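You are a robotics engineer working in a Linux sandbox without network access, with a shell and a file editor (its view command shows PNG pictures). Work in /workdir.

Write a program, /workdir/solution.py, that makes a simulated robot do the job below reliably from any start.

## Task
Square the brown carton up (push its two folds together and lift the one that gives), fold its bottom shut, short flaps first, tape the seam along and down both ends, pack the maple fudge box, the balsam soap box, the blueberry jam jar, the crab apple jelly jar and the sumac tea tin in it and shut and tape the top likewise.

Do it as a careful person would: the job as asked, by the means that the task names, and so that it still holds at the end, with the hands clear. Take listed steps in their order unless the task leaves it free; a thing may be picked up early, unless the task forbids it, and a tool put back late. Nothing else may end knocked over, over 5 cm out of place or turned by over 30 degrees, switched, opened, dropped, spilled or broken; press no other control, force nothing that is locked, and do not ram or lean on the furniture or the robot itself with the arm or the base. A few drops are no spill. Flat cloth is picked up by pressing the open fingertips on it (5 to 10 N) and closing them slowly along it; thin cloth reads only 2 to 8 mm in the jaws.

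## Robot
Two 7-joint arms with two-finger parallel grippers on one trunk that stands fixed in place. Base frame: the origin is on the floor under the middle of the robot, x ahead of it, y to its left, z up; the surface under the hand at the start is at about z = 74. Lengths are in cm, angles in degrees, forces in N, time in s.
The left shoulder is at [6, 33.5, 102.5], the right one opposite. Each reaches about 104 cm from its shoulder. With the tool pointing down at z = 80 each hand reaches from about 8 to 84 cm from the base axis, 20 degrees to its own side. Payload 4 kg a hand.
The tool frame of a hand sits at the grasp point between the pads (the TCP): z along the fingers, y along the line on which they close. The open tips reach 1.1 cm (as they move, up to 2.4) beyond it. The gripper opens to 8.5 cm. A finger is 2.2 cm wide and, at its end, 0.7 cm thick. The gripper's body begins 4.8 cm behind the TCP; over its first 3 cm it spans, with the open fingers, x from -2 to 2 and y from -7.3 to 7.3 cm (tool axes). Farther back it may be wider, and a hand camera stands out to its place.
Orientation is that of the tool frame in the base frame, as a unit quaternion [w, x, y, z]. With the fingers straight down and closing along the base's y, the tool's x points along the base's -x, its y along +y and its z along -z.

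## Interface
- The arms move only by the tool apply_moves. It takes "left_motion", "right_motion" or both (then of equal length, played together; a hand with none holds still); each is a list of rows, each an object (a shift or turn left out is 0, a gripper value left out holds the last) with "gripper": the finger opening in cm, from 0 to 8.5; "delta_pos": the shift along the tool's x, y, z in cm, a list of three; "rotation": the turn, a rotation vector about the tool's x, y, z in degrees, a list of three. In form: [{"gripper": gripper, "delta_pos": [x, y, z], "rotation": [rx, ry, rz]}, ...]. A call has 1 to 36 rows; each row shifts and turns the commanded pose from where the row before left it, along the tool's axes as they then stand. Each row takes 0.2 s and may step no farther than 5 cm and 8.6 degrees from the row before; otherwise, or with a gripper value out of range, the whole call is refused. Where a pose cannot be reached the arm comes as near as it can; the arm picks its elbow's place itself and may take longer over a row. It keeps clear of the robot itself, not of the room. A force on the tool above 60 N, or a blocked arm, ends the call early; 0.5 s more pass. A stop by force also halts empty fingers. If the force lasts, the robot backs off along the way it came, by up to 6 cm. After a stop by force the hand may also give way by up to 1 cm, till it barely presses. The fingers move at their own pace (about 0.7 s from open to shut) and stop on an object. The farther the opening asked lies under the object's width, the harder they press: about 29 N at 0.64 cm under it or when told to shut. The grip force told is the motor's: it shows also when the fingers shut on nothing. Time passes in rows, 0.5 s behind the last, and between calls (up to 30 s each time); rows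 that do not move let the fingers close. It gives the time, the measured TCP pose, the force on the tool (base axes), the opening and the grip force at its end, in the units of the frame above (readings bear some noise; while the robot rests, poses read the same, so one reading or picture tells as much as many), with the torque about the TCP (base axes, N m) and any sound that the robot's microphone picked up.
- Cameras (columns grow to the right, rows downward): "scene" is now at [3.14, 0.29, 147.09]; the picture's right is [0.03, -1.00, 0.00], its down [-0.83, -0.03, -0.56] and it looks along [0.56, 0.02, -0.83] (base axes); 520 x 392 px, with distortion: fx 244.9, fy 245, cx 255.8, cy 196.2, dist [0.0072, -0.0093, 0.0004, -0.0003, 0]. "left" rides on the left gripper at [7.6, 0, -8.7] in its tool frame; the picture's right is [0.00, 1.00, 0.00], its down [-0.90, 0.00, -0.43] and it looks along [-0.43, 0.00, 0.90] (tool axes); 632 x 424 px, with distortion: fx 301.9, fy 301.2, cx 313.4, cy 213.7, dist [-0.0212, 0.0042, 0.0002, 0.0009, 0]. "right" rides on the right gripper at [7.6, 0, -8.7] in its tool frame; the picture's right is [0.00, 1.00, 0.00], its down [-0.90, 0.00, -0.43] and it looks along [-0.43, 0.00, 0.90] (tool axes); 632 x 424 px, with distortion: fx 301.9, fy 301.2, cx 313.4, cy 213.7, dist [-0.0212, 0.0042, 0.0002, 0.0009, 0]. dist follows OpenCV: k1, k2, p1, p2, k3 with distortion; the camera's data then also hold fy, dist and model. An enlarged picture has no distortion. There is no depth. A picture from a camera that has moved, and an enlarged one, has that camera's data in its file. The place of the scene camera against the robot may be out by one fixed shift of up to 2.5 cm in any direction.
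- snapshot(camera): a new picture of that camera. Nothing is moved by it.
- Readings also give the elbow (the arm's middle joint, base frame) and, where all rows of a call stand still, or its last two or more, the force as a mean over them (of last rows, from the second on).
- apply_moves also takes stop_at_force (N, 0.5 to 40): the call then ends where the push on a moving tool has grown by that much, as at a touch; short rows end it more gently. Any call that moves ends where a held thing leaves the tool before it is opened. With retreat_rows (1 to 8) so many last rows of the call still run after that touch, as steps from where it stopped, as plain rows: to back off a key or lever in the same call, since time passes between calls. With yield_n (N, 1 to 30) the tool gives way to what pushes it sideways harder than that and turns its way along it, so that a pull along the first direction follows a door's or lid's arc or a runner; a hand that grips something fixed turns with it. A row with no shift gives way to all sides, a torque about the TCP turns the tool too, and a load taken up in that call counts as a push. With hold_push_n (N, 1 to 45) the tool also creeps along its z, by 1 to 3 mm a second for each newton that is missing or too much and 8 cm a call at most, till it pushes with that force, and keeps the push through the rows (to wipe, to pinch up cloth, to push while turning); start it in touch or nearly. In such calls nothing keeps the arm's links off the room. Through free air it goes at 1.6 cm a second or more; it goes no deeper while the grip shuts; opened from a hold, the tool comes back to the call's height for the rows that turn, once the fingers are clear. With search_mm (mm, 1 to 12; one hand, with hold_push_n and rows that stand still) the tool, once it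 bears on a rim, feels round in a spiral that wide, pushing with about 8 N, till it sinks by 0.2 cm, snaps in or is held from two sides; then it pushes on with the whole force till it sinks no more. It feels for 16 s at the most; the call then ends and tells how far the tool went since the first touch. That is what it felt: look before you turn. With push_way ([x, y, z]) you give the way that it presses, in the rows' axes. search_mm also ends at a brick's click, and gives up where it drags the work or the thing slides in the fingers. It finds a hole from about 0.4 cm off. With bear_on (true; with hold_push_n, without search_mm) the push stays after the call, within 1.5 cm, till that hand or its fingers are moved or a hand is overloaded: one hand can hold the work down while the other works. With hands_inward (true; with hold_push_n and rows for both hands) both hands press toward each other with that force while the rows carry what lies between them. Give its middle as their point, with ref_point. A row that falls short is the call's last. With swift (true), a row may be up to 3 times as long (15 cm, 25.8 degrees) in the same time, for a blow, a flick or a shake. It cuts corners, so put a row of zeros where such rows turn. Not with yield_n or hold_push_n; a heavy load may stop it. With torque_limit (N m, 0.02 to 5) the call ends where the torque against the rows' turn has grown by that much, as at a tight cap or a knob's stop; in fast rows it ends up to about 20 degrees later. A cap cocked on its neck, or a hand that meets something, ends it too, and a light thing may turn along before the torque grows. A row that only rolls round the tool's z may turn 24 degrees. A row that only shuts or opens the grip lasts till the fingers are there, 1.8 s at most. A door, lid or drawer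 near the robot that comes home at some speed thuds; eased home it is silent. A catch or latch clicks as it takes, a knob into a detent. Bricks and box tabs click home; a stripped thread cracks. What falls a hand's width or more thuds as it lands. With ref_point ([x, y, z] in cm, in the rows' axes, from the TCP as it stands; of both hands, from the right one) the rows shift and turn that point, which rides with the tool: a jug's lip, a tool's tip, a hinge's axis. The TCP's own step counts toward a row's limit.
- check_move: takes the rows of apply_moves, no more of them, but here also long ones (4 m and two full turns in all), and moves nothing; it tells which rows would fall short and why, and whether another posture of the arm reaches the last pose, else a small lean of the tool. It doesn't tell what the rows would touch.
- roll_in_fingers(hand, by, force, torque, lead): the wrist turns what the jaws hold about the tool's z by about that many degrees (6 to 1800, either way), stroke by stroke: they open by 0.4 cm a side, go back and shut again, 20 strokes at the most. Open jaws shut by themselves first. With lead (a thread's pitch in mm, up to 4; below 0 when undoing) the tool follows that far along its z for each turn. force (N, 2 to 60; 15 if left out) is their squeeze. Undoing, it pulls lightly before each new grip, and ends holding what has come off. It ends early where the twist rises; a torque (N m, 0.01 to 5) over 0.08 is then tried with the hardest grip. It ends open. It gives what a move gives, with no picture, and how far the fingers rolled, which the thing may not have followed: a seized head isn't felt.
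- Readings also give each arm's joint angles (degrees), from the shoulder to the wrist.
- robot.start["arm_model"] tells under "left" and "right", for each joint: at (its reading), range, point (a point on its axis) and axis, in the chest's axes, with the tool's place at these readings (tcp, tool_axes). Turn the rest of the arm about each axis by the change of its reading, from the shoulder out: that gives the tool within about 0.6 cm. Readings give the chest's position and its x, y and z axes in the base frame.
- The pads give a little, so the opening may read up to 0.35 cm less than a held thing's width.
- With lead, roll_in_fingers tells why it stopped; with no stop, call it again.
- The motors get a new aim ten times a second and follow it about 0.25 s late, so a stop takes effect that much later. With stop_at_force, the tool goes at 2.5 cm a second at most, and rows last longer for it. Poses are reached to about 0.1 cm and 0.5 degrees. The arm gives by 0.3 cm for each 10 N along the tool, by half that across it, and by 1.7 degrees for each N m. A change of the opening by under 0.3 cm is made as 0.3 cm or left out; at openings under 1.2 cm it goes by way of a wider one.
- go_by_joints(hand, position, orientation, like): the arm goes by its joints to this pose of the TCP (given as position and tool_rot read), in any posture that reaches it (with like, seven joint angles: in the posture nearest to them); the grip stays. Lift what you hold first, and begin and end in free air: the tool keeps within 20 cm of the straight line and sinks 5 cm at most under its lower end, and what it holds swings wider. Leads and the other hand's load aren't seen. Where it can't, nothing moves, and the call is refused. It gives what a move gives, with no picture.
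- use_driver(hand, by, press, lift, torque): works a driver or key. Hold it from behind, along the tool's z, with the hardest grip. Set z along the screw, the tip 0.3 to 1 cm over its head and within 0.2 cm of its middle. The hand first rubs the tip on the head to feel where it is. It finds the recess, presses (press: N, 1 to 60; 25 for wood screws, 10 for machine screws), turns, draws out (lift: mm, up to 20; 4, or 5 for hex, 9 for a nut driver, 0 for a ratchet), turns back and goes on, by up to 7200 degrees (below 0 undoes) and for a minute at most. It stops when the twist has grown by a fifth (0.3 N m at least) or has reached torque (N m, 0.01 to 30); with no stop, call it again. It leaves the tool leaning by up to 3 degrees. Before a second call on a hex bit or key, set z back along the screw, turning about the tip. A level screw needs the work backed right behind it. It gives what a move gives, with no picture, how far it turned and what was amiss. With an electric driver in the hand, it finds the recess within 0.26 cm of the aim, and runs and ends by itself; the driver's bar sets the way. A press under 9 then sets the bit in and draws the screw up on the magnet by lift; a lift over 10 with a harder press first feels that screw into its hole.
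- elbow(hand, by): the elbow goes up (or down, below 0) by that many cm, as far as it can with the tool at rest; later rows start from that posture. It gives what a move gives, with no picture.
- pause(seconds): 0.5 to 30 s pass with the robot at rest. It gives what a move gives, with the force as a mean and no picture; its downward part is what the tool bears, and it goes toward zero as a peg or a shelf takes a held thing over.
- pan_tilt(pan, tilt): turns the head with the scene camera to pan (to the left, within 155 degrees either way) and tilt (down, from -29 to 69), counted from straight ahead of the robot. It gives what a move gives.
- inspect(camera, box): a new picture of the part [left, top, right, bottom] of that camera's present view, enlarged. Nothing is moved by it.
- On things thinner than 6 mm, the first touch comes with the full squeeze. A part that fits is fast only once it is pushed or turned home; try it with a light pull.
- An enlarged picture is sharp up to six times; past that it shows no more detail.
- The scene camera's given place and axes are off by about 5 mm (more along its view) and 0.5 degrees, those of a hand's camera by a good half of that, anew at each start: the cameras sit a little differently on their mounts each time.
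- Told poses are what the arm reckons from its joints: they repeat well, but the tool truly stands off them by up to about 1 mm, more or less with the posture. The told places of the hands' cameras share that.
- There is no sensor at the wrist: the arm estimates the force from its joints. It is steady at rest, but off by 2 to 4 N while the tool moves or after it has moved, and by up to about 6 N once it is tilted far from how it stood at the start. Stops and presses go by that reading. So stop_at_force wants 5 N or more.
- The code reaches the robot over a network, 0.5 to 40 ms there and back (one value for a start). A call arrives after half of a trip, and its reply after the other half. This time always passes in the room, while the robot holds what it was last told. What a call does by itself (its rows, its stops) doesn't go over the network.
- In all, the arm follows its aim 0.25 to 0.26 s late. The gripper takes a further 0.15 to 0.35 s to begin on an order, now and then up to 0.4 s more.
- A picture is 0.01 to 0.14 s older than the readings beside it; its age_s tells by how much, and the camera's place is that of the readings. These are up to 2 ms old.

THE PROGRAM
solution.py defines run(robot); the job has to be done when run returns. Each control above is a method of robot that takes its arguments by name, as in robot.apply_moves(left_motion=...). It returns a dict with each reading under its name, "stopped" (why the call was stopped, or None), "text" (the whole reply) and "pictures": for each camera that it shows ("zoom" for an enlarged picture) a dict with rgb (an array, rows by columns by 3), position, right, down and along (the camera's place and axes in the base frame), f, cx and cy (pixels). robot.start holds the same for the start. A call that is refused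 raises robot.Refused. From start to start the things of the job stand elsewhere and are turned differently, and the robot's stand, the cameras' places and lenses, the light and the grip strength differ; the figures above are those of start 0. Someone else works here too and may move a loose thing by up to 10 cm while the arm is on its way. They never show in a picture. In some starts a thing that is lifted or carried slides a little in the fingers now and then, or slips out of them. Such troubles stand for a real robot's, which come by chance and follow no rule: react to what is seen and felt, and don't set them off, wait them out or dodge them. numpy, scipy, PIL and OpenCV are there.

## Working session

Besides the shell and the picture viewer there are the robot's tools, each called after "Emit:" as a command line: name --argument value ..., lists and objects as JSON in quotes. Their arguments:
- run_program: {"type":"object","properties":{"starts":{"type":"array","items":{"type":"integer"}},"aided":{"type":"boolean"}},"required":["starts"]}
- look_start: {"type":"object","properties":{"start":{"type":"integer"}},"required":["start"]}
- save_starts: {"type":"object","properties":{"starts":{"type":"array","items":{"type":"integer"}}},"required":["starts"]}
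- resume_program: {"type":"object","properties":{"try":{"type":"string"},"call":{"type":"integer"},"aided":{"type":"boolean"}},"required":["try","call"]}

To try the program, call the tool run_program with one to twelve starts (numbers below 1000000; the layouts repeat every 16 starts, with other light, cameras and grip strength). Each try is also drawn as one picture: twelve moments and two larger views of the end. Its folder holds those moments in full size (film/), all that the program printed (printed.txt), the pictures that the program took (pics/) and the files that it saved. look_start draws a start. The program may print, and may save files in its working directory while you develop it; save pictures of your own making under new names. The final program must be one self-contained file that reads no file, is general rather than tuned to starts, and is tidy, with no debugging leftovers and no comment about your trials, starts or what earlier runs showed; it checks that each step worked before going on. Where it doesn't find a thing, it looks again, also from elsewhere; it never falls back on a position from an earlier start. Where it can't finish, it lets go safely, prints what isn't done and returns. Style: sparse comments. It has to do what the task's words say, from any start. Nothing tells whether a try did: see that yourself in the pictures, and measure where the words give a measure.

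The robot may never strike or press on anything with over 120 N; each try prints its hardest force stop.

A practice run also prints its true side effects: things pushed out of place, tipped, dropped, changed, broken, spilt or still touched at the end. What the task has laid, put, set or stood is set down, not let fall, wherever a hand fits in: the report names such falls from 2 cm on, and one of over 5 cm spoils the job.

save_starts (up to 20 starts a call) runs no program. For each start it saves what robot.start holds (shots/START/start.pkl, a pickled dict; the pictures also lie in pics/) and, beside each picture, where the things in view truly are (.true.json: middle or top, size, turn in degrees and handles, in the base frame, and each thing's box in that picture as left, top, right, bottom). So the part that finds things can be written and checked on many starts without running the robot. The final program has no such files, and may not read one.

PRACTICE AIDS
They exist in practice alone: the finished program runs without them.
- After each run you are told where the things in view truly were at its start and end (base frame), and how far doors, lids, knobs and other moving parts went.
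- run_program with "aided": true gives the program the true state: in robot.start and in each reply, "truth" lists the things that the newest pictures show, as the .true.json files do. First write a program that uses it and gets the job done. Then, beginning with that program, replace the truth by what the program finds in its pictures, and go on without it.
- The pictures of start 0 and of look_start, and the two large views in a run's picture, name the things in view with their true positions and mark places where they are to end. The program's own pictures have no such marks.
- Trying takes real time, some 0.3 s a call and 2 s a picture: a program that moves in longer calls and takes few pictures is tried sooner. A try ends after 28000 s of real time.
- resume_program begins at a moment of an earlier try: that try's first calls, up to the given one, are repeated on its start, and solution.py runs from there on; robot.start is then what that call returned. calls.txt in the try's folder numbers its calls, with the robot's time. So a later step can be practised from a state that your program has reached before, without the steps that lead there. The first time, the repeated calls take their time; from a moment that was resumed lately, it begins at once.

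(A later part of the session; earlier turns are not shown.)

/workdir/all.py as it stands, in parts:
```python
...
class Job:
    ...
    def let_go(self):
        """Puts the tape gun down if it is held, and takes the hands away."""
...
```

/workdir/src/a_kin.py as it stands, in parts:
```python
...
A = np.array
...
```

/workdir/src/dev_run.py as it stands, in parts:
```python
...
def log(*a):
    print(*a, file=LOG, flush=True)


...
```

```bash
cd /workdir && cat src/dev_check.py && cat src/dev_run.py && cat b.py && wc -l src/*.py
```

```text
def tspot(n, z=TABLE):
    T = TT
    if n not in T:
        return None
    t = T[n]
    if n == 'brown carton' and z == TABLE:
        f = Spot(at_height(t['centre'], TABLE), t['yaw'] + 90); return Spot(f.at(l=-8.5), f.yaw)
    if n == 'brown carton':
        g = lambda k: A(T[n + k]['centre']) if n + k in T and T[n + k]['call'] >= t['call'] - 2 else None
        f, yaw = g(''), t['yaw']
        if g(' back wall') is not None:
            return Spot(at_height((f + g(' back wall')) / 2, z), yaw)
        for k in (' left wall', ' right wall', ' left top flap', ' right top flap'):
            if g(k) is not None:
                s = frame(yaw)[0]
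                return Spot(at_height(g(k) - s * 12 * np.sign((g(k) - f) @ s), z), yaw)
        return None
    if n == 'red tape gun':
        g = Spot(at_height(t['centre'], GUN_LEVEL), t['yaw']); return Spot(g.at(-8.9, -1.67), g.yaw)
    return Spot(at_height(t['centre'], TABLE), t['yaw'])


SCORE = [0]
_fit = fit


def fit(*a, **k):
    r = _fit(*a, **k); SCORE[0] = r[1]
    return r


def report(what, n, found, z=TABLE):
    t = tspot(n, z)
    if not found or not t:
        return log('EYE', CALLS[0], what, found and (found.c.round(1).tolist(), round(found.yaw)), 'score %.2f' % SCORE[0])
    log('EYE', CALLS[0], what, found.c[:2].round(1).tolist(), round(found.yaw), 'err', (-found.local(t.c)).round(2).tolist(),
        '%.1f' % (wrap(found.yaw - t.yaw, 180) if 'jar' not in n and 'tin' not in n else 0), 'score %.2f' % SCORE[0])


def checked(method, thing):
    f = getattr(Eyes, method)

    def call(self, *a, **k):
        r = f(self, *a, **k)
        if method == 'find_good':
            report('good ' + a[1][:5], a[1], r)
        elif method in ('between_fingers', 'in_carton'):
            report(method + ' ' + a[0][:5], a[0], r)
        elif method == 'carton':
            SCORE[0] = r[1]
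            report(method, thing, r[0], a[0].c[2]) if abs(a[1] - HALF_LONG) < .1 else log('EYE', CALLS[0], 'tube %.0f' % a[1], (r[0].c - a[0].c).round(1).tolist(), round(r[0].yaw - a[0].yaw, 1), 'score %.2f' % SCORE[0])
        elif thing:
            report(method, thing, r)
        else:
            log('EYE', CALLS[0], method, [(x.c.round(1).tolist(), round(x.yaw)) for x in r] if isinstance(r, tuple) else
                (r.c.round(1).tolist(), round(r.yaw)) if isinstance(r, Spot) else r if r is None else np.round(r, 2), 'score %.2f' % SCORE[0])
        if method == 'measure_cameras':
            log('EYE shifts', {k: v.round(2).tolist() for k, v in self.shift.items()}, round(self.turn, 2))
        return r
    setattr(Eyes, method, call)


for _m, _t in (('flat_from_above', 'brown carton'), ('measure_hand_camera', 'brown carton'), ('measure_cameras', 'brown carton'), ('flat', 'brown carton'),
               ('carton', 'brown carton'), ('find_good', ''), ('gun', 'red tape gun'), ('gun_from_above', 'red tape gun'), ('leaflet', ''), ('borders', ''), ('gun_in_hand', ''), ('in_carton', ''), ('taped', '')):
    checked(_m, _t)


import base64, json, pickle, sys, time, traceback
LOG = open('log.txt', 'w')
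TT = {}
CALLS = [0]


def log(*a):
    print(*a, file=LOG, flush=True)


def keep(kind, r, T=None):
    for cam, pic in r['pictures'].items():
        pic = dict(pic)
        pic['png'] = cv2.imencode('.png', pic.pop('rgb')[..., ::-1])[1].tobytes()
        with open('data.pkl', 'ab') as f:
            pickle.dump({'kind': kind, 'cam': cam, 'call': CALLS[0], 'pic': pic, 'truth': r.get('truth'),
                         'now': {k: v for k, v in r.items() if k not in ('pictures', 'truth', 'text')}}, f)


def brief(truth):
    T = {t['name'].replace('brown carton ', ''): t for t in truth or []}
    c = T.get('brown carton')
    ab = lambda n: ''.join(w[0] for w in n.split())
    return (('%s %s/%s ' % (c['centre'], round(c['yaw']), c['tilt']) if c else '') +
            ' '.join('%s=%.0f' % (ab(n), t['now']) for n, t in sorted(T.items()) if 'now' in t and ('lap' in n or n == 'left wall')))


class Counted:
    def __init__(self, robot):
        self._r, self.start, self.Refused, self.step = robot, robot.start, robot.Refused, -1

    def __getattr__(self, name):
        f = getattr(self._r, name)

        def call(**kw):
            CALLS[0] += 1
            where = [fr for fr in traceback.extract_stack()[:-1] if fr.name not in ('move', 'go', 'swing', 'grip', 'bear', 'lift_off', 'roll', 'travel', 'see', 'park', 'carry_gun', 'runs')][-1]
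            try:
                r = f(**kw)
            except self.Refused as e:
                log(CALLS[0], name, 'REFUSED', str(e)[:150])
                raise
            if r.get('truth'):
                TT.update({t['name']: dict(t, call=CALLS[0]) for t in r['truth']})
            if name in ('snapshot', 'inspect'):
                keep([fr.name for fr in traceback.extract_stack()[:-1] if fr.name not in ('wide', 'close_up', 'from_hand', '<listcomp>')][-1], r)
                return r
            hs = [h for h in HANDS if h + '_motion' in kw or kw.get('hand') == h]
            text = ' '.join('%s%s F%s g%.1f/%.0f' % (h[0], np.round(r[h + '_position'], 1).tolist(), np.round(r[h + '_force']).astype(int).tolist(), r[h + '_finger_gap'], r[h + '_grip_force']) for h in hs).replace(', ', ',')
            log(CALLS[0], 't%.0f' % r.get('time_s', 0), '%s:%d' % (where.name, where.lineno), name[:4], text, r.get('stopped') or '', r.get('heard') or '',
                *[k for k in r if 'reach' in k], *(['q%s' % np.round(r[h + '_joint angles']).astype(int).tolist() for h in hs] if name != 'apply_moves' or any('reach' in k for k in r) else []), *(['like%s' % np.round(kw['like']).astype(int).tolist()] if 'like' in kw and np.abs(A(kw['like']) - r[hs[0] + '_joint angles']).max() > 8 else []), brief(r.get('truth')) if not hs or (self.step in TRUTH) else '')
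            if name == 'apply_moves' and self.step in SNAP:
                CALLS[0] += 1
                s = self._r.inspect(camera='scene', box=BOX) if BOX else self._r.snapshot(camera='scene')
                log('   ', CALLS[0], brief(s.get('truth')))
            return r
        return call


def run(robot):
    robot = Counted(robot)
    job = Job(robot)
    if STATE:
        st = pickle.loads(base64.b64decode(STATE))
        CALLS[0] = st['calls']
        fix = lambda v: Spot(*v[1:]) if isinstance(v, tuple) and len(v) and isinstance(v[0], str) and v[0] == 'Spot' else {k: fix(x) for k, x in v.items()} if isinstance(v, dict) else tuple(map(fix, v)) if isinstance(v, tuple) else v
        job.__dict__.update(fix(st['job'])); job.eyes.__dict__.update(fix(st['eyes']))
        job.eyes.picture['rgb'] = np.zeros((392, 520, 3), np.uint8)
        job.hands.blocks, job.hands.aim = st['blocks'], st['aim']
    for i, (name, step) in enumerate(job.steps()):
        if not FIRST <= i <= LAST:
            continue
        robot.step = i
        flat = lambda v: ('Spot', v.c, v.yaw) if isinstance(v, Spot) else {k: flat(x) for k, x in v.items()} if isinstance(v, dict) else tuple(map(flat, v)) if isinstance(v, tuple) else v
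        part = lambda o: flat({k: v for k, v in o.__dict__.items() if k not in ('hands', 'eyes', 'robot', 'picture')} | ({'picture': dict(o.picture, rgb=None)} if hasattr(o, 'picture') else {}))
        pickle.dump({'calls': CALLS[0], 'job': part(job), 'eyes': part(job.eyes), 'blocks': job.hands.blocks, 'aim': job.hands.aim}, open('state%d.pkl' % i, 'wb'))
        log('=== step', i, name, 'after call', CALLS[0])
        try:
            job.do(step) if hasattr(job, 'do') else step()
        except (Trouble, robot.Refused) as trouble:
            print('Stopped in step', i, name, ':', trouble, 'line', traceback.extract_tb(sys.exc_info()[2])[-2].lineno, 'call', CALLS[0])
            log('STOP', trouble)
            robot.snapshot(camera='scene')
            job.let_go()
            break
    else:
        i += 1
        pickle.dump({'calls': CALLS[0], 'job': part(job), 'eyes': part(job.eyes), 'blocks': job.hands.blocks, 'aim': job.hands.aim}, open('state%d.pkl' % (LAST + 1), 'wb'))
        print('done; calls', CALLS[0], 'cpu %.0f' % time.process_time())
    robot.snapshot(camera='scene')


def peek(job, hand='right'):
    hands, box = job.hands, job.box
    for end in (1, -1):
        pose = box.at(end * (HALF_LONG + 3), 0, 3.5), leaning(end * box.s, 0)
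        try:
            hands.travel(hand, [shifted(pose, UP * 5), pose], gap=8.5)
            hands.go(**{hand: pose})
            r = hands.robot.snapshot(camera=hand)
            cv2.imwrite('peek%d_%d.png' % (CALLS[0], end), r['pictures'][hand]['rgb'][..., ::-1])
            hands.go(**{hand: shifted(pose, UP * 5)})
        except Trouble as t:
            log('PEEK', t)
    hands.park(hand)
    v = job.eyes.close_up(box, HALF_LONG + 3, HALF_WIDE + 3, box.c[2])
#!/usr/bin/env python3
"""b.py [final] [eyes=dev|real] [from=RUN:STEP] [last=N] [snap=1,2] [box=l,t,r,b] [x=extra.py]"""
import sys,glob,pickle,base64,ast
o=dict(a.split('=') if '=' in a else (a,1) for a in sys.argv[1:])
rd=lambda f:open('src/'+f).read()
if 'final' in o: s=rd('a_kin.py')+rd('b_hands.py')+rd('c_eyes.py')+rd('d_job.py')
else:
    e=rd('dev_eyes.py') if o.get('eyes','real')=='dev' else rd('c_eyes.py')+rd('dev_check.py')
    s=rd('a_kin.py')+rd('b_hands.py')+e+rd('d_job.py')+rd('dev_run.py')
    if 'x' in o: s+=open(o['x']).read()
    state,first=None,0
    if 'from' in o:
        run,first=o['from'].split(':'); first=int(first); d=sorted(glob.glob(f'runs/{run}*'))[-1]
        raw=open(f'{d}/state{first}.pkl','rb').read(); state=base64.b64encode(raw).decode()
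        print('resume',d,'call',pickle.loads(raw)['calls'])
    ints=lambda k:[int(x) for x in o[k].split(',')] if k in o else []
    s+=f"\n\nSTATE={state!r}\nFIRST,LAST={first},{int(o.get('last',99))}\nSNAP={ints('snap')}\nTRUTH={ints('truth')}\nBOX={ints('box')}\n"
ast.parse(s); open('solution.py','w').write(s)
   223 src/a_kin.py
   265 src/b_hands.py
   379 src/c_eyes.py
    18 src/collect.py
   812 src/d_job.py
    67 src/dev_check.py
    82 src/dev_eyes.py
   108 src/dev_run.py
    58 src/dev_slip.py
  2012 total
```

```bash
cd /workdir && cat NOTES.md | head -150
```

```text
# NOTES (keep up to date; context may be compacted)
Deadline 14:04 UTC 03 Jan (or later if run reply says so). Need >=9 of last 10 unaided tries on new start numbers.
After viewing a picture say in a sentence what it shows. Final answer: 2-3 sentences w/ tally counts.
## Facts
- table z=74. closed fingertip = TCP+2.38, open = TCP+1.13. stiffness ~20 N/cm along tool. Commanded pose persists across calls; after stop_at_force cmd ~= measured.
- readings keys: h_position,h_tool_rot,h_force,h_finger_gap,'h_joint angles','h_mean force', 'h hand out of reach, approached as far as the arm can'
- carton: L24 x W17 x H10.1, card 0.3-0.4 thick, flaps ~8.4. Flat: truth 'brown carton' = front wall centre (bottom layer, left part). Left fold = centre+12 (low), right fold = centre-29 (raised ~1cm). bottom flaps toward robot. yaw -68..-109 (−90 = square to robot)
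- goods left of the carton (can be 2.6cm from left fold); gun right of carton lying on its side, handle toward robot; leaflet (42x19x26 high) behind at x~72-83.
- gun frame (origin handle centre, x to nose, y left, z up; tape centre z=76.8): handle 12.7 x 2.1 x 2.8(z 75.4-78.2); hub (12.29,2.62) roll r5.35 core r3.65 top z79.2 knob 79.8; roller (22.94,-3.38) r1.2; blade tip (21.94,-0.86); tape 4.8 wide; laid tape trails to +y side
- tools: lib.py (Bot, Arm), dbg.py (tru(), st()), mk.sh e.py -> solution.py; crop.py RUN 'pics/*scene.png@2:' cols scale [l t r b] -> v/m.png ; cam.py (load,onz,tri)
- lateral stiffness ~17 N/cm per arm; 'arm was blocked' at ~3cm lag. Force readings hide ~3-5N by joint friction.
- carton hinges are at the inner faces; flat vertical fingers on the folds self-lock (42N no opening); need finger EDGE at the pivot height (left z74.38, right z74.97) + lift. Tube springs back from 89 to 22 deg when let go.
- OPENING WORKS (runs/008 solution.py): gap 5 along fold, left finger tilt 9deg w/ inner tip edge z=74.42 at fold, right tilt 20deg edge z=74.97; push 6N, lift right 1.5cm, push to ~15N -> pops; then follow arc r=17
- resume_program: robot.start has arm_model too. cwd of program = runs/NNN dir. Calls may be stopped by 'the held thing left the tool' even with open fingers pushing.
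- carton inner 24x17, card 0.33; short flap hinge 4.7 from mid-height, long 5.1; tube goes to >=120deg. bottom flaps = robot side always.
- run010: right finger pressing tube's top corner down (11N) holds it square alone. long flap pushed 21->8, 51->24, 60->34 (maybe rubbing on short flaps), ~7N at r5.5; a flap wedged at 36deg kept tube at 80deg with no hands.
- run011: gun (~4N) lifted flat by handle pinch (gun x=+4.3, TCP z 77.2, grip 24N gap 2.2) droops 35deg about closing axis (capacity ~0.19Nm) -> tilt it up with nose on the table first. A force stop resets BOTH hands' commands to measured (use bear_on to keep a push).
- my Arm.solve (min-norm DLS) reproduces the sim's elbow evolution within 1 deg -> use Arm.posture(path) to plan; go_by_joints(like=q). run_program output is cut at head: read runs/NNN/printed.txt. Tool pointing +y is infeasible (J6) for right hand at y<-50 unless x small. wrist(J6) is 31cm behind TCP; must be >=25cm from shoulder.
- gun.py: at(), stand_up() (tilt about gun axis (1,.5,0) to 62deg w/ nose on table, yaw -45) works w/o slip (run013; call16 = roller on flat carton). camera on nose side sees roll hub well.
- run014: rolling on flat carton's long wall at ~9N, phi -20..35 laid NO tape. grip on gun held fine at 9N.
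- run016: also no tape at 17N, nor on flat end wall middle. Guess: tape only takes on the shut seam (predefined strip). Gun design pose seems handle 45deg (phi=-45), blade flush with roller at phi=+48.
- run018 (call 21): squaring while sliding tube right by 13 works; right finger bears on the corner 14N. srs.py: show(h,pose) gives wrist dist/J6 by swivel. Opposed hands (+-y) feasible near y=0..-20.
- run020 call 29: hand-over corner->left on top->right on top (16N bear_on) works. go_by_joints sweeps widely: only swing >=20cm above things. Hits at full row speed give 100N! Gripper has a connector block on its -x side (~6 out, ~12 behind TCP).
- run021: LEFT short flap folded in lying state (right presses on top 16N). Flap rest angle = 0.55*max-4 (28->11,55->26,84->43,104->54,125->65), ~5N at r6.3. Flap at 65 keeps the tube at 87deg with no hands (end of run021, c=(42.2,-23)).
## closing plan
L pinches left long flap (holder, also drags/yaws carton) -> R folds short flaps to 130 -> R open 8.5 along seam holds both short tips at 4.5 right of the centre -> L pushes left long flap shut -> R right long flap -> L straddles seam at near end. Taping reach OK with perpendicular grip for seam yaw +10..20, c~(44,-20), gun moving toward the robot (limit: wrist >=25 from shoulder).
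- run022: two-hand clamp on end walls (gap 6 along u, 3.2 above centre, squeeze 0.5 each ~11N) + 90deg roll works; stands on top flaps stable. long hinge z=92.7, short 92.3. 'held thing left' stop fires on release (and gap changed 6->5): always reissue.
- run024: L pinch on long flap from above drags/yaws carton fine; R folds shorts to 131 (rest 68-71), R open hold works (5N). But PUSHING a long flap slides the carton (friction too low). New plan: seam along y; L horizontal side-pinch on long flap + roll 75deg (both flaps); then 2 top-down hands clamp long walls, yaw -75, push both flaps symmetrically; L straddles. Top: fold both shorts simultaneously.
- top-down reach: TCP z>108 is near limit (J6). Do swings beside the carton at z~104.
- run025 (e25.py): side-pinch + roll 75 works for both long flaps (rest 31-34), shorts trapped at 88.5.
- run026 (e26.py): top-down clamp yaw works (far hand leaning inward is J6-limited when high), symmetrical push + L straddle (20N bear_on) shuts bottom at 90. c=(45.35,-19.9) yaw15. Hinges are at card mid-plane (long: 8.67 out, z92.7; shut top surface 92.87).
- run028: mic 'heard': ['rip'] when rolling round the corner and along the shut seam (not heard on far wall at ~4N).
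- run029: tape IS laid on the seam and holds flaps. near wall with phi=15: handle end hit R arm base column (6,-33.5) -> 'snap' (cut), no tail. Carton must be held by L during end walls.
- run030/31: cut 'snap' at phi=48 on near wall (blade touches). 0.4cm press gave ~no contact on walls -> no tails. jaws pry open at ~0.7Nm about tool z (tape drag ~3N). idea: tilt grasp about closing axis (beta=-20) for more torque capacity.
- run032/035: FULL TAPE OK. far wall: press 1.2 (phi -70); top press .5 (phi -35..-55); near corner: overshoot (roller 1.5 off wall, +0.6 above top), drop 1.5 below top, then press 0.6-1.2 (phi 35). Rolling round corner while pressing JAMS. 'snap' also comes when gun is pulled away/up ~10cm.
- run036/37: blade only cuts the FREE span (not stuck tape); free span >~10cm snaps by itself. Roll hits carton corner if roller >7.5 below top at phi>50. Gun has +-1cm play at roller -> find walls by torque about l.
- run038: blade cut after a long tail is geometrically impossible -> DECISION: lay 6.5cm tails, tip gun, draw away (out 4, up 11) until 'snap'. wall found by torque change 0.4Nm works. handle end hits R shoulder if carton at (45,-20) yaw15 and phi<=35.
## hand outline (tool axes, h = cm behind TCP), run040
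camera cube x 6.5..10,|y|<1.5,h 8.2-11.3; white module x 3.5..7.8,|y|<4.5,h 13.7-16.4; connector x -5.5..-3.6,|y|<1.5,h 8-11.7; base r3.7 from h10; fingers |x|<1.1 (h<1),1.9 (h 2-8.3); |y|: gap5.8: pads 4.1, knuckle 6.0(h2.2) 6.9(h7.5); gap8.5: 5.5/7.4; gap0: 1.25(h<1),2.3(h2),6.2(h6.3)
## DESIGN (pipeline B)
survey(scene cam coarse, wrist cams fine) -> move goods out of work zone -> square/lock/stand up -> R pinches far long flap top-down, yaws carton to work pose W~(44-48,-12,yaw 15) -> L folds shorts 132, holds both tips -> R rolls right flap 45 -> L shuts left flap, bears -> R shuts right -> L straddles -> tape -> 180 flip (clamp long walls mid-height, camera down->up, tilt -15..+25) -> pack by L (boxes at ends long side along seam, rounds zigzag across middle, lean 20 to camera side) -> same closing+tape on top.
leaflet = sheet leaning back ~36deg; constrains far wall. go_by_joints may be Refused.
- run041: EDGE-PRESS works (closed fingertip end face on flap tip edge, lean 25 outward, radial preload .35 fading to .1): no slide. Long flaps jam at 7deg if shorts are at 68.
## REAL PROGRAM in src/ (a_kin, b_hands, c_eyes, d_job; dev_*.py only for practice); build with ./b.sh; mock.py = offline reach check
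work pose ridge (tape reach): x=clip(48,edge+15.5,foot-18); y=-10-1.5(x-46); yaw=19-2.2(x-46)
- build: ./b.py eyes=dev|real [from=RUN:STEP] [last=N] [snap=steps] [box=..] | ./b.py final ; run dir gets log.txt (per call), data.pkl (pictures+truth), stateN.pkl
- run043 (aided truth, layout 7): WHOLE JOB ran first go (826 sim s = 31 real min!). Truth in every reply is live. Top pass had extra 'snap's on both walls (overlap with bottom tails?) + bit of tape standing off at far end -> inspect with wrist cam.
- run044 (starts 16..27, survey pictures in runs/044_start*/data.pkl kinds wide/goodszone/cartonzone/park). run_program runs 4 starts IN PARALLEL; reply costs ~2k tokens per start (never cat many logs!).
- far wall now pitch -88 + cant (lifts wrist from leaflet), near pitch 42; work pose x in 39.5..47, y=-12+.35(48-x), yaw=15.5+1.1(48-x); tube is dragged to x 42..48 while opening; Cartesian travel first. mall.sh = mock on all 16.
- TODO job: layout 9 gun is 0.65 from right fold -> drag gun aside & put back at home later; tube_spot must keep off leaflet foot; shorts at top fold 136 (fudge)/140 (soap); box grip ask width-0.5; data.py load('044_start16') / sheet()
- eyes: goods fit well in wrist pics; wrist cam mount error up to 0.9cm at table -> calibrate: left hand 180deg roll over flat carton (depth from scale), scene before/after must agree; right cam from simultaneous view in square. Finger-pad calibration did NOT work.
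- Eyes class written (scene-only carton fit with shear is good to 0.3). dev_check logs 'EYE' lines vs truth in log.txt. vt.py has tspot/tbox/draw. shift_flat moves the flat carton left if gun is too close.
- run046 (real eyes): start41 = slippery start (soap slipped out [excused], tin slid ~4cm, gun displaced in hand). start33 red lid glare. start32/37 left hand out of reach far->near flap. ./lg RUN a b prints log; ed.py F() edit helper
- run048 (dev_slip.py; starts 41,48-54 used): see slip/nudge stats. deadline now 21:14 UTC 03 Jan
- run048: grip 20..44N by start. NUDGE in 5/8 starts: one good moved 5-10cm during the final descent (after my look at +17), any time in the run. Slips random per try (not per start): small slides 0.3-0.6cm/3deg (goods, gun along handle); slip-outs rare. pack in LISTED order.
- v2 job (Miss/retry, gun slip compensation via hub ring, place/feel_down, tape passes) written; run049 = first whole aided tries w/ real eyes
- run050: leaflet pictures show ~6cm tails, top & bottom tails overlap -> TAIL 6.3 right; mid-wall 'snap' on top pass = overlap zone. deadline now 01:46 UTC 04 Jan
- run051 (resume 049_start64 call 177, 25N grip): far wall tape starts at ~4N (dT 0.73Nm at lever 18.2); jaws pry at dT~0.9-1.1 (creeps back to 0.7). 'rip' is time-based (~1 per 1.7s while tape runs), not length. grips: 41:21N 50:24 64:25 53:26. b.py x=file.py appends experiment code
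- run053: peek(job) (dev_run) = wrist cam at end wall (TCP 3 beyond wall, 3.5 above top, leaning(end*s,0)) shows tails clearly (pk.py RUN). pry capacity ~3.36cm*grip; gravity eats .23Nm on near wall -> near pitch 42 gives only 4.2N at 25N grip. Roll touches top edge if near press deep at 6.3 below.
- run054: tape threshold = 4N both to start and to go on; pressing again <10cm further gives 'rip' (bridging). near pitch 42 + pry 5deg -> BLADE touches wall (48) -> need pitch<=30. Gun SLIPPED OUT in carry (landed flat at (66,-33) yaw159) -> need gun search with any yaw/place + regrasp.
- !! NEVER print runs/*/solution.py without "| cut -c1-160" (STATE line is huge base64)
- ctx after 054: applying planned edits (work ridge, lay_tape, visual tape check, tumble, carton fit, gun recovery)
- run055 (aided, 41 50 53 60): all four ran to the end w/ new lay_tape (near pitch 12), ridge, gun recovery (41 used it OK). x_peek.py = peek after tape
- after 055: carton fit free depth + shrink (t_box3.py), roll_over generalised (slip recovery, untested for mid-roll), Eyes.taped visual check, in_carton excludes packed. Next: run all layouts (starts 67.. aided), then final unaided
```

```bash
cd /workdir && python3 - <<'E'
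import re
p='src/dev_check.py'; s=open(p).read()
s=s.replace("r if r is None else np.round(r, 2)","r if r is None else np.round(A(r, float), 2)")
s=s.replace("""        r = f(self, *a, **k)
        if method == 'find_good':""","""        r = f(self, *a, **k)
        try:
            tell(self, r, a)
        except Exception as e:
            log('EYE log error', method, repr(e)[:100])
        return r

    def tell(self, r, a):
        if method == 'find_good':""")
s=s.replace("""round(self.turn, 2))
        return r
""","""round(self.turn, 2))
""")
open(p,'w').write(s)
p='src/dev_run.py'; s=open(p).read()
s=s.replace("""            job.let_go()
            break
""","""            job.let_go()
            break
        except Exception:
            log(traceback.format_exc())
            print('CRASH in step', i, traceback.format_exc()[-300:])
            break
""")
open(p,'w').write(s)
E
sed -n 38,72p src/dev_check.py; cat src/a_kin.py
```

```text
    log('EYE', CALLS[0], what, found.c[:2].round(1).tolist(), round(found.yaw), 'err', (-found.local(t.c)).round(2).tolist(),
        '%.1f' % (wrap(found.yaw - t.yaw, 180) if 'jar' not in n and 'tin' not in n else 0), 'score %.2f' % SCORE[0])


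def checked(method, thing):
    f = getattr(Eyes, method)

    def call(self, *a, **k):
        r = f(self, *a, **k)
        try:
            tell(self, r, a)
        except Exception as e:
            log('EYE log error', method, repr(e)[:100])
        return r

    def tell(self, r, a):
        if method == 'find_good':
            report('good ' + a[1][:5], a[1], r)
        elif method in ('between_fingers', 'in_carton'):
            report(method + ' ' + a[0][:5], a[0], r)
        elif method == 'carton':
            SCORE[0] = r[1]
            report(method, thing, r[0], a[0].c[2]) if abs(a[1] - HALF_LONG) < .1 else log('EYE', CALLS[0], 'tube %.0f' % a[1], (r[0].c - a[0].c).round(1).tolist(), round(r[0].yaw - a[0].yaw, 1), 'score %.2f' % SCORE[0])
        elif thing:
            report(method, thing, r)
        else:
            log('EYE', CALLS[0], method, [(x.c.round(1).tolist(), round(x.yaw)) for x in r] if isinstance(r, tuple) else
                (r.c.round(1).tolist(), round(r.yaw)) if isinstance(r, Spot) else r if r is None else np.round(A(r, float), 2), 'score %.2f' % SCORE[0])
        if method == 'measure_cameras':
            log('EYE shifts', {k: v.round(2).tolist() for k, v in self.shift.items()}, round(self.turn, 2))
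    setattr(Eyes, method, call)


for _m, _t in (('flat_from_above', 'brown carton'), ('measure_hand_camera', 'brown carton'), ('measure_cameras', 'brown carton'), ('flat', 'brown carton'),
               ('carton', 'brown carton'), ('find_good', ''), ('gun', 'red tape gun'), ('gun_from_above', 'red tape gun'), ('leaflet', ''), ('borders', ''), ('gun_in_hand', ''), ('in_carton', ''), ('taped', '')):
"""Squares up a flat carton, shuts and tapes its bottom, packs five goods, shuts and tapes its top."""
import re
from collections import namedtuple

import cv2
import numpy as np
from scipy.optimize import least_squares
from scipy.spatial.transform import Rotation as Rot

A = np.array
X, Y, UP = np.eye(3)
HANDS = ('left', 'right')
SIDE = {'left': 1, 'right': -1}

TABLE = 74.0
# The carton: inside length and width, the height from flap hinge to flap hinge, the flaps and the card.
LONG, WIDE, TALL, FLAP, CARD = 24.0, 17.0, 10.2, 8.4, 0.33
HALF_LONG, HALF_WIDE = LONG / 2 + CARD, WIDE / 2 + CARD
ON_FLAPS, ON_BOTTOM = TABLE + FLAP + TALL + 0.1, TABLE + TALL + CARD / 2
# Length, width and height of the goods, in the order of packing.
GOODS = {'maple fudge box': (8.5, 5.0, 3.5), 'balsam soap box': (7.5, 4.8, 2.8), 'blueberry jam jar': (4.8, 4.8, 6.0),
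         'crab apple jelly jar': (4.8, 4.8, 6.0), 'sumac tea tin': (5.1, 5.1, 6.2)}
# The tape gun, from the middle of its handle, x toward its nose and z up as it lies.
GUN_LEVEL = TABLE + 2.8
GUN_GRASP, GUN_HUB, GUN_ROLLER = A([4.6, 0, 0]), A([12.29, 2.62, 2.4]), A([22.94, -3.38, 0])
# How far the tape goes down the end walls.
TAIL = 6.3


class Trouble(Exception):
    pass


class Miss(Trouble):
    """A trouble that has spoilt nothing, so that the step can be begun again."""


def sind(a):
    return np.sin(np.radians(a))


def cosd(a):
    return np.cos(np.radians(a))


def norm(v):
    return np.linalg.norm(v, axis=-1)


def unit(v):
    v = A(v, float)
    return v / norm(v)[..., None]


def wrap(a, period=360):
    return (a + period / 2) % period - period / 2


def rot(axis, deg):
    return Rot.from_rotvec(unit(axis) * np.radians(deg)).as_matrix()


def rotvec(R):
    return Rot.from_matrix(R).as_rotvec()


def frame(yaw):
    return A([cosd(yaw), sind(yaw), 0]), A([-sind(yaw), cosd(yaw), 0])


class Spot:
    """Where a thing stands: its middle c, its yaw, and its level axes s (ahead) and l (to the left)."""

    def __init__(self, c, yaw):
        self.c, self.yaw = A(c, float), float(yaw)
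        self.s, self.l = frame(yaw)

    def at(self, s=0, l=0, z=0):
        return self.c + self.s * s + self.l * l + UP * z

    def local(self, p):
        return (A(p) - self.c) @ rot(UP, self.yaw)

    def toward(self, other, t):
        return Spot(self.c + (other.c - self.c) * t, self.yaw + (other.yaw - self.yaw) * t)

    def near(self, other, cm, degrees):
        return norm((self.c - other.c)[:2]) < cm and abs(self.yaw - other.yaw) < degrees


def at_height(p, z):
    return A([p[0], p[1], z])


def outside(p, spot, half_s, half_l):
    """The level distance of points from a rectangle, below zero inside it."""
    out = np.abs(spot.local(p)[..., :2]) - [half_s, half_l]
    return norm(np.maximum(out, 0)) + np.minimum(out.max(axis=-1), 0)


def from_good(p, name, spot):
    length, width, _ = GOODS[name]
    if length == width:
        return norm(spot.local(p)[..., :2]) - width / 2
    return outside(p, spot, length / 2, width / 2)


def tool(z, x):
    """Tool axes with the fingers along z and the camera's side toward x."""
    z = unit(z)
    x = unit(x - z * (x @ z))
    return np.column_stack([x, np.cross(z, x), z])


def leaning(toward, deg):
    """Fingers down, the wrist leaning to the side that the camera is on."""
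    return tool(-UP * cosd(deg) - toward * sind(deg), toward)


def tip_reach(gap):
    return 2.38 - 1.25 * (gap / 8.5) ** 2.4


def touching(p, n, R, gap):
    """The pose in which the fingertips rest at p on a surface with the normal n."""
    return p + n * (1.1 * abs(R[:, 0] @ n) + (gap / 2 + 0.7) * abs(R[:, 1] @ n)) - R[:, 2] * tip_reach(gap), R


def shifted(pose, by):
    return pose[0] + by, pose[1]


def between(a, b, t):
    return a[0] + (b[0] - a[0]) * t, a[1] @ Rot.from_rotvec(rotvec(a[1].T @ b[1]) * t).as_matrix()


def steps(a, b, step, turn):
    n = max(norm(b[0] - a[0]) / step, np.degrees(norm(rotvec(a[1].T @ b[1]))) / turn)
    return max(1, int(np.ceil(n - 1e-6)))


def densify(poses, step=6, turn=14):
    out = [poses[0]]
    for a, b in zip(poses, poses[1:]):
        n = steps(a, b, step, turn)
        out += [between(a, b, (k + 1) / n) for k in range(n)]
    return out


class Arm:
    """Kinematics of one arm in the base frame, for many postures (rows of q, in radians) at once."""

    def __init__(self, start, hand):
        model = start['arm_model'][hand]
        chest, axes = A(start['chest position']), A(start['chest axes']).T
        self.side = SIDE[hand]
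        self.at = np.radians(model['at'])
        self.low, self.high = np.radians(model['range']).T
        self.point = A(model['point']) @ axes.T + chest
        self.axis = unit(model['axis']) @ axes.T
        self.tcp = axes @ model['tcp'] + chest
        self.axes = axes @ A(model['tool_axes']).T
        self.cross = [np.cross(np.eye(3), a) for a in self.axis]

    def forward(self, q):
        R, t = np.tile(np.eye(3), (len(q), 1, 1)), np.zeros((len(q), 3))
        points, axes = np.empty((2, len(q), 7, 3))
        for i, angle in enumerate((q - self.at).T[:, :, None, None]):
            points[:, i], axes[:, i] = R @ self.point[i] + t, R @ self.axis[i]
            K = self.cross[i]
            R = R @ (np.eye(3) + np.sin(angle) * K + (1 - np.cos(angle)) * (K @ K))
            t = points[:, i] - R @ self.point[i]
        return R @ self.tcp + t, R @ self.axes, points, axes

    def solve(self, pose, q, rounds):
        for _ in range(rounds):
            p, R, points, axes = self.forward(q)
            miss = np.hstack([(pose[0] - p) / 30, rotvec(pose[1] @ R.transpose(0, 2, 1))])
            size = norm(miss)
            if size.max() < 4e-3:
                break
            J = np.concatenate([np.cross(axes, p[:, None] - points) / 30, axes], axis=2)
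            miss *= np.minimum(1, 0.5 / (size + 1e-9))[:, None]
            gain = np.linalg.solve(J.transpose(0, 2, 1) @ J + 2e-3 * np.eye(6), miss[..., None])
            q = np.clip(q + (J @ gain)[..., 0], self.low, self.high)
        return q, size < 1e-2

    def strain(self, q):
        """Grows near the joints' ends, the table, the robot's middle and a stretched wrist."""
        _, _, points, _ = self.forward(q)
        room = np.degrees(np.minimum(q - self.low, self.high - q))
        elbow, wrist = points[:, 3], points[:, 5]
        cost = 4 * np.sum(np.maximum(0, 1 - room / [25, 25, 25, 15, 25, 20, 25]) ** 2, axis=1)
        cost += 6 * np.maximum(0, 1 - room.min(axis=1) / 5)
        cost += (np.maximum(0, 112 - elbow[:, 2]) / 12) ** 2
        cost += (np.maximum(0, 34 - self.side * elbow[:, 1]) / 14) ** 2
        cost += (np.maximum(0, 22 - norm(wrist[:, :2])) / 5) ** 2
        cost += np.maximum(0, 1 - np.abs(np.degrees(q[:, 5])) / 20) ** 2 * 2
        return cost + 0.05 * (q[:, 2] ** 2 + q[:, 4] ** 2) + 0.5 * (q[:, 1] < 0)

    def follow(self, poses, q):
        """The worst strain on the way through the poses, for each first posture."""
        worst = np.zeros(len(q))
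        live = np.arange(len(q))
        for pose in densify(poses):
            q, ok = self.solve(pose, q, 6)
            worst[live[~ok]] = np.inf
            q, live = q[ok], live[ok]
            if not len(q):
                break
            worst[live] = np.maximum(worst[live], self.strain(q))
        return worst

    def postures(self, pose):
        seeds = [[q1, 40, q3, 80, q5, q6, 0] for q1 in (-70, -35, 0, 35, 70) for q3 in (-70, -35, 0, 35, 70)
                 for q5, q6 in ((0, 70), (80, 60), (-80, 60), (0, -50), (80, -60), (-80, -60))]
        q = np.radians(seeds)
        _, R, _, axes = self.forward(q)
        spin = np.arctan2(np.sum(np.cross(R[..., 0], pose[1][:, 0]) * axes[:, 6], axis=1), R[..., 0] @ pose[1][:, 0])
        q[:, 6] = np.clip(spin, self.low[6], self.high[6])
        q, ok = self.solve(pose, q, 30)
        q = q[ok]
        return q[np.unique(np.round(q / 0.3), axis=0, return_index=True)[1]]
```

```bash
cd /workdir && cat src/b_hands.py
```

```text
# Balls round a hand: x, y, z in tool axes and the radius.
HAND_BALLS = A([[0, 0, 0.5, 2], [0, 4, -0.3, 1.9], [0, -4, -0.3, 1.9], [0, 4.6, -5, 2.9], [0, -4.6, -5, 2.9],
                [0, 0, -11, 4.2], [8.2, 0, -9.8, 2.6], [4.5, 2, -15, 3.6], [4.5, -2, -15, 3.6],
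                [-4.4, 0, -10, 2.3], [0, 0, -19, 4.5], [0, 0, -25, 4.7]])
BALL_RADII = np.r_[HAND_BALLS[:, 3], 5, 4.7, 4.7, 4.7, 6, 5, 5]
POSTS = (((6, 33.5), 107, 6), ((6, -33.5), 107, 6), ((0, 0), 150, 5))


class Hands:
    """Moves the hands through poses (position, axes) in the base frame, round the blocks that stand in the room."""

    def __init__(self, robot):
        self.robot = robot
        self.now = robot.start
        self.arm = {h: Arm(robot.start, h) for h in HANDS}
        self.aim = {h: self.pose(h) for h in HANDS}
        self.blocks = {}
        self.heard = ''
        self.random = np.random.default_rng(0)

    def pose(self, hand):
        w, x, y, z = self.now[hand + '_tool_rot']
        return A(self.now[hand + '_position']), Rot.from_quat([x, y, z, w]).as_matrix()

    def force(self, hand):
        return A(self.now[hand + '_force'])

    def torque(self, hand):
        return A(self.now[hand + '_torque'])

    def gap(self, hand):
        return self.now[hand + '_finger_gap']

    def holds(self, hand):
        return self.now[hand + '_grip_force'] > 4 and self.gap(hand) > 0.15

    def joints(self, hand):
        return np.radians(self.now[hand + '_joint angles'])

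    def take(self, reply):
        self.now = reply
        self.heard += str(reply.get('heard') or '')

    def settle(self, *hands):
        self.aim.update({h: self.pose(h) for h in hands})

    def paced(self, paths):
        """Splits the rows in which a joint would turn too fast to keep up."""
        q, out = {h: self.joints(h)[None] for h in paths}, {h: paths[h][:1] for h in paths}
        for i in range(1, max(map(len, paths.values()))):
            q, before = {h: self.arm[h].solve(paths[h][i], q[h], 6)[0] for h in paths}, q
            n = min(4, 1 + int(max(np.abs(q[h] - before[h]).max() for h in paths) / np.radians(9)))
            for h in paths:
                out[h] += [between(paths[h][i - 1], paths[h][i], (k + 1) / n) for k in range(n)]
        return out

    def move(self, step=3.5, turn=8.0, grip=None, rest=0, laden=False, **options):
        """left and right are a pose or equally long lists of poses. False if the move was cut short."""
        paths = {h: options.pop(h) for h in HANDS if h in options}
        paths = {h: [p] if isinstance(p, tuple) else list(p) for h, p in paths.items()}
        grip = grip or {}
        dense = {h: [self.aim[h]] for h in HANDS if h in paths or h in grip}
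        for i in range(max(map(len, paths.values()), default=0)):
            legs = {h: (dense[h][-1], paths[h][i] if h in paths else dense[h][-1]) for h in dense}
            n = max(steps(a, b, step, turn) for a, b in legs.values())
            for h, (a, b) in legs.items():
                dense[h] += [between(a, b, (k + 1) / n) for k in range(n)]
        todo = {h: poses[1:] + poses[-1:] * rest for h, poses in (self.paced(dense) if laden else dense).items()}
        first = next(iter(todo))
        false_alarms = 0
        while todo[first]:
            rows = {}
            for h in todo:
                poses = [self.aim[h]] + todo[h][:36]
                rows[h + '_motion'] = [{'delta_pos': (a[1].T @ (b[0] - a[0])).tolist(),
                                        'rotation': np.degrees(rotvec(a[1].T @ b[1])).tolist()}
                                       for a, b in zip(poses, poses[1:])]
                if h in grip:
                    rows[h + '_motion'][0]['gripper'] = float(grip[h])
            self.take(self.robot.apply_moves(**rows, **options))
            stopped = self.now['stopped']
            if not stopped and not any('out of reach' in key for key in self.now):
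                self.aim.update({h: todo[h][:36][-1] for h in todo})
                todo = {h: todo[h][36:] for h in todo}
                continue
            self.settle(*(HANDS if stopped else todo))
            false_alarms += 1
            if laden or 'left the tool' not in (stopped or '') or false_alarms > 4:
                return False
            # Letting go of what a hand only pressed on counts as losing it: carry on from the row reached.
            row = int(re.search(r'row (\d+)', stopped + ' row 1').group(1)) - 1
            todo = {h: todo[h][min(row, len(todo[h]) - 1):] for h in todo}
            n = max(steps(self.aim[h], todo[h][0], step, turn) for h in todo)
            todo = {h: [between(self.aim[h], todo[h][0], k / n) for k in range(1, n)] + todo[h] for h in todo}
        return True

    def go(self, **how):
        if not self.move(**how):
            raise Trouble('a move was cut short: %s' % (self.now['stopped'] or 'out of reach'))

    def grip(self, **gaps):
        self.move(grip=gaps, rest=1)

    def bear(self, hand, newtons):
        """Presses straight down and keeps pressing. Gives the height of the TCP."""
        way = self.aim[hand][1].T @ -UP
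        self.move(**{hand: self.aim[hand]}, rest=5, hold_push_n=newtons, bear_on=True, push_way=way.tolist())
        self.settle(hand)
        return self.pose(hand)[0][2]

    def lift_off(self, hand, by=2.5):
        self.go(**{hand: shifted(self.pose(hand), UP * by)}, step=0.8)
        self.settle(hand)

    def feel_down(self, hand, way):
        """Follows the way down until what the hand holds rests on something; a touch has to repeat to count."""
        touched = np.inf
        while True:
            rest = [pose for pose in way[:-1] if pose[0][2] < self.aim[hand][0][2] - 0.1] + way[-1:]
            through = self.move(**{hand: rest}, step=1.2, stop_at_force=7, laden=True)
            height = self.pose(hand)[0][2] - way[-1][0][2]
            if through or not self.holds(hand) or not 1.3 < height < touched - 0.8:
                return height
            touched = height

    def back_off(self, *hands):
        self.settle(*hands)
        for hand in hands:
            if self.gap(hand) < 1:
                self.grip(**{hand: 2.5})
            p, R = self.aim[hand]
            if p[2] < 102:
                back = p - R[:, 2] * 2
                self.move(**{hand: [(back, R), (at_height(back, min(104, p[2] + 12)), R)]}, step=2)
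        self.park(*hands)

    def balls(self, hand, q):
        p, R, points, _ = self.arm[hand].forward(q)
        shoulder, elbow, wrist = points[:, 1], points[:, 3], points[:, 5]
        links = [wrist + (elbow - wrist) * t for t in (0, 0.25, 0.5, 0.75, 1)]
        links += [elbow + (shoulder - elbow) * t for t in (0.25, 0.5)]
        hand_balls = p[:, None] + HAND_BALLS[:, :3] @ R.transpose(0, 2, 1)
        return np.concatenate([hand_balls, np.stack(links, axis=1)], axis=1)

    def from_blocks(self, p, only=None):
        gaps = [np.full(np.shape(p)[:-1], 99.0)]
        for centre, axes, half in (block for name, block in self.blocks.items() if only in (None, name)):
            out = np.abs((p - centre) @ axes) - half
            gaps.append(norm(np.maximum(out, 0)) + np.minimum(out.max(axis=-1), 0))
        return np.min(gaps, axis=0)

    def clearance(self, hand, q):
        balls = self.balls(hand, q)
        gaps = [balls[..., 2] - TABLE - 6.5, self.from_blocks(balls)]
        for foot, top, radius in POSTS:
            gap = np.hypot(norm(balls[..., :2] - foot), np.maximum(balls[..., 2] - top, 0)) - radius
            gap[:, -2:] = 99
            gaps.append(gap)
        other = HANDS[1 - HANDS.index(hand)]
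        others = self.balls(other, self.joints(other)[None])[0]
        gaps.append((norm(balls[:, :, None] - others) - BALL_RADII).min(axis=-1))
        return (np.min(gaps, axis=0) - BALL_RADII).min(axis=-1)

    def rate(self, hand, poses):
        """The postures at the first pose from which all the poses can be reached, and their costs, best first."""
        arm, now = self.arm[hand], self.joints(hand)[None]
        near, ok = arm.solve(poses[0], now, 30)
        q = np.vstack([near[ok], arm.postures(poses[0])])
        if not len(q):
            return q, np.empty(0)
        cost = arm.follow(poses, q) + 0.06 * np.abs(q - now).sum(axis=1)
        order = np.argsort(cost)[:np.isfinite(cost).sum()]
        return q[order], cost[order]

    def cost(self, hand, poses):
        return min(self.rate(hand, poses)[1], default=np.inf)

    def route(self, hand, goal, direct):
        """Postures to go through by the joints, or None."""
        arm, start = self.arm[hand], self.joints(hand)
        at_start, at_goal = self.clearance(hand, A([start, goal]))
        t = np.linspace(0, 1, 25)

        def free(a, b, at_a, at_b):
            a, b = np.broadcast_arrays(np.atleast_2d(a), np.atleast_2d(b))
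            q = a[:, None] + (b - a)[:, None] * t[:, None]
            wanted = np.minimum(3, np.minimum(at_a - 0.4 + 6 * t, at_b - 0.4 + 6 * (1 - t)))
            return (self.clearance(hand, q.reshape(-1, 7)).reshape(len(q), -1) >= wanted).all(axis=1)

        if direct and free(start, goal, at_start, at_goal)[0]:
            return [goal]
        for spread in (0.15, 0.3, 0.5, 0.8):
            vias = start + (goal - start) * self.random.uniform(0, 1, (120, 1))
            vias = np.clip(vias + self.random.normal(0, spread, vias.shape), arm.low + 0.1, arm.high - 0.1)
            vias = vias[self.clearance(hand, vias) > 4]
            if len(vias):
                vias = vias[free(start, vias, at_start, 9)]
            if len(vias):
                vias = vias[free(vias, goal, 9, at_goal)]
            if len(vias):
                return [vias[np.argmin(norm(vias - start) + norm(vias - goal))], goal]
        return None

    def swing(self, hand, q, pose=None):
        p, R = pose or (part[0] for part in self.arm[hand].forward(q[None])[:2])
        x, y, z, w = Rot.from_matrix(R).as_quat().tolist()
        self.take(self.robot.go_by_joints(hand=hand, position=p.tolist(), orientation=[w, x, y, z],
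                                          like=np.degrees(q).tolist()))
        self.settle(hand)
        if self.now['stopped']:
            raise Trouble('the %s arm met something on its way' % hand)

    def straight(self, hand, poses, strain):
        """A clear way in straight lines to the first pose that strains the arm little more, or None."""
        arm, start, goal = self.arm[hand], self.aim[hand], poses[0]
        for level in (0, 100, 106):
            vias = [(at_height(p, max(level, p[2])), R) for p, R in (between(start, goal, t) for t in (0.15, 0.85))]
            way = densify([start] + vias * (level > 0) + [goal], 4.5, 8.4)
            q = [self.joints(hand)[None]]
            for pose in way[1:]:
                step, ok = arm.solve(pose, q[-1], 6)
                if not ok[0]:
                    break
                q.append(step)
            else:
                q = np.vstack(q)
                room, row = self.clearance(hand, q), np.arange(len(q))
                wanted = np.minimum(3, np.minimum(room[0] + row / 2, room[-1] + row[::-1] / 2) - 0.7)
                if (room >= wanted).all() and arm.strain(q[1:]).max() < max(3, arm.strain(q[:1])[0]) \
                        and arm.follow(poses, q[-1:])[0] < strain + 0.5:
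                    return way[1:]
        return None

    def travel(self, hand, poses, gap=None):
        """Takes an empty hand to the first pose, in a posture from which it can go on through the others."""
        if gap is not None and abs(gap - self.gap(hand)) > 0.3:
            self.grip(**{hand: gap})
        goals, costs = self.rate(hand, poses)
        way = len(goals) and self.straight(hand, poses, costs[0])
        if way and self.move(**{hand: way}, step=4.6, turn=8.5):
            return
        if way and self.now['stopped']:
            raise Trouble('the %s arm met something on its way' % hand)
        for attempt, goal in enumerate(np.repeat(goals[:4], 2, axis=0)):
            route = self.route(hand, goal, direct=attempt % 2 == 0)
            try:
                for i, b in enumerate(route or []):
                    a = self.joints(hand)
                    n = max(1, int(np.ceil(np.max(np.abs(b - a) / np.radians([50] * 4 + [70, 60, 200])))))
                    for k in range(1, n + 1):
                        self.swing(hand, a + (b - a) * k / n, poses[0] if (i, k) == (len(route) - 1, n) else None)
            except self.robot.Refused:
                continue
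            if route:
                return
        raise Trouble('the %s hand finds no way to its work' % hand)

    def park(self, *hands):
        for hand in hands:
            p = A([34, SIDE[hand] * 45, 103.0])
            if norm(self.pose(hand)[0] - p) > 2:
                x = self.aim[hand][1][:, 0]
                self.travel(hand, [(p, leaning(unit(at_height(x, 0) - 0.3 * X), 0))])
```

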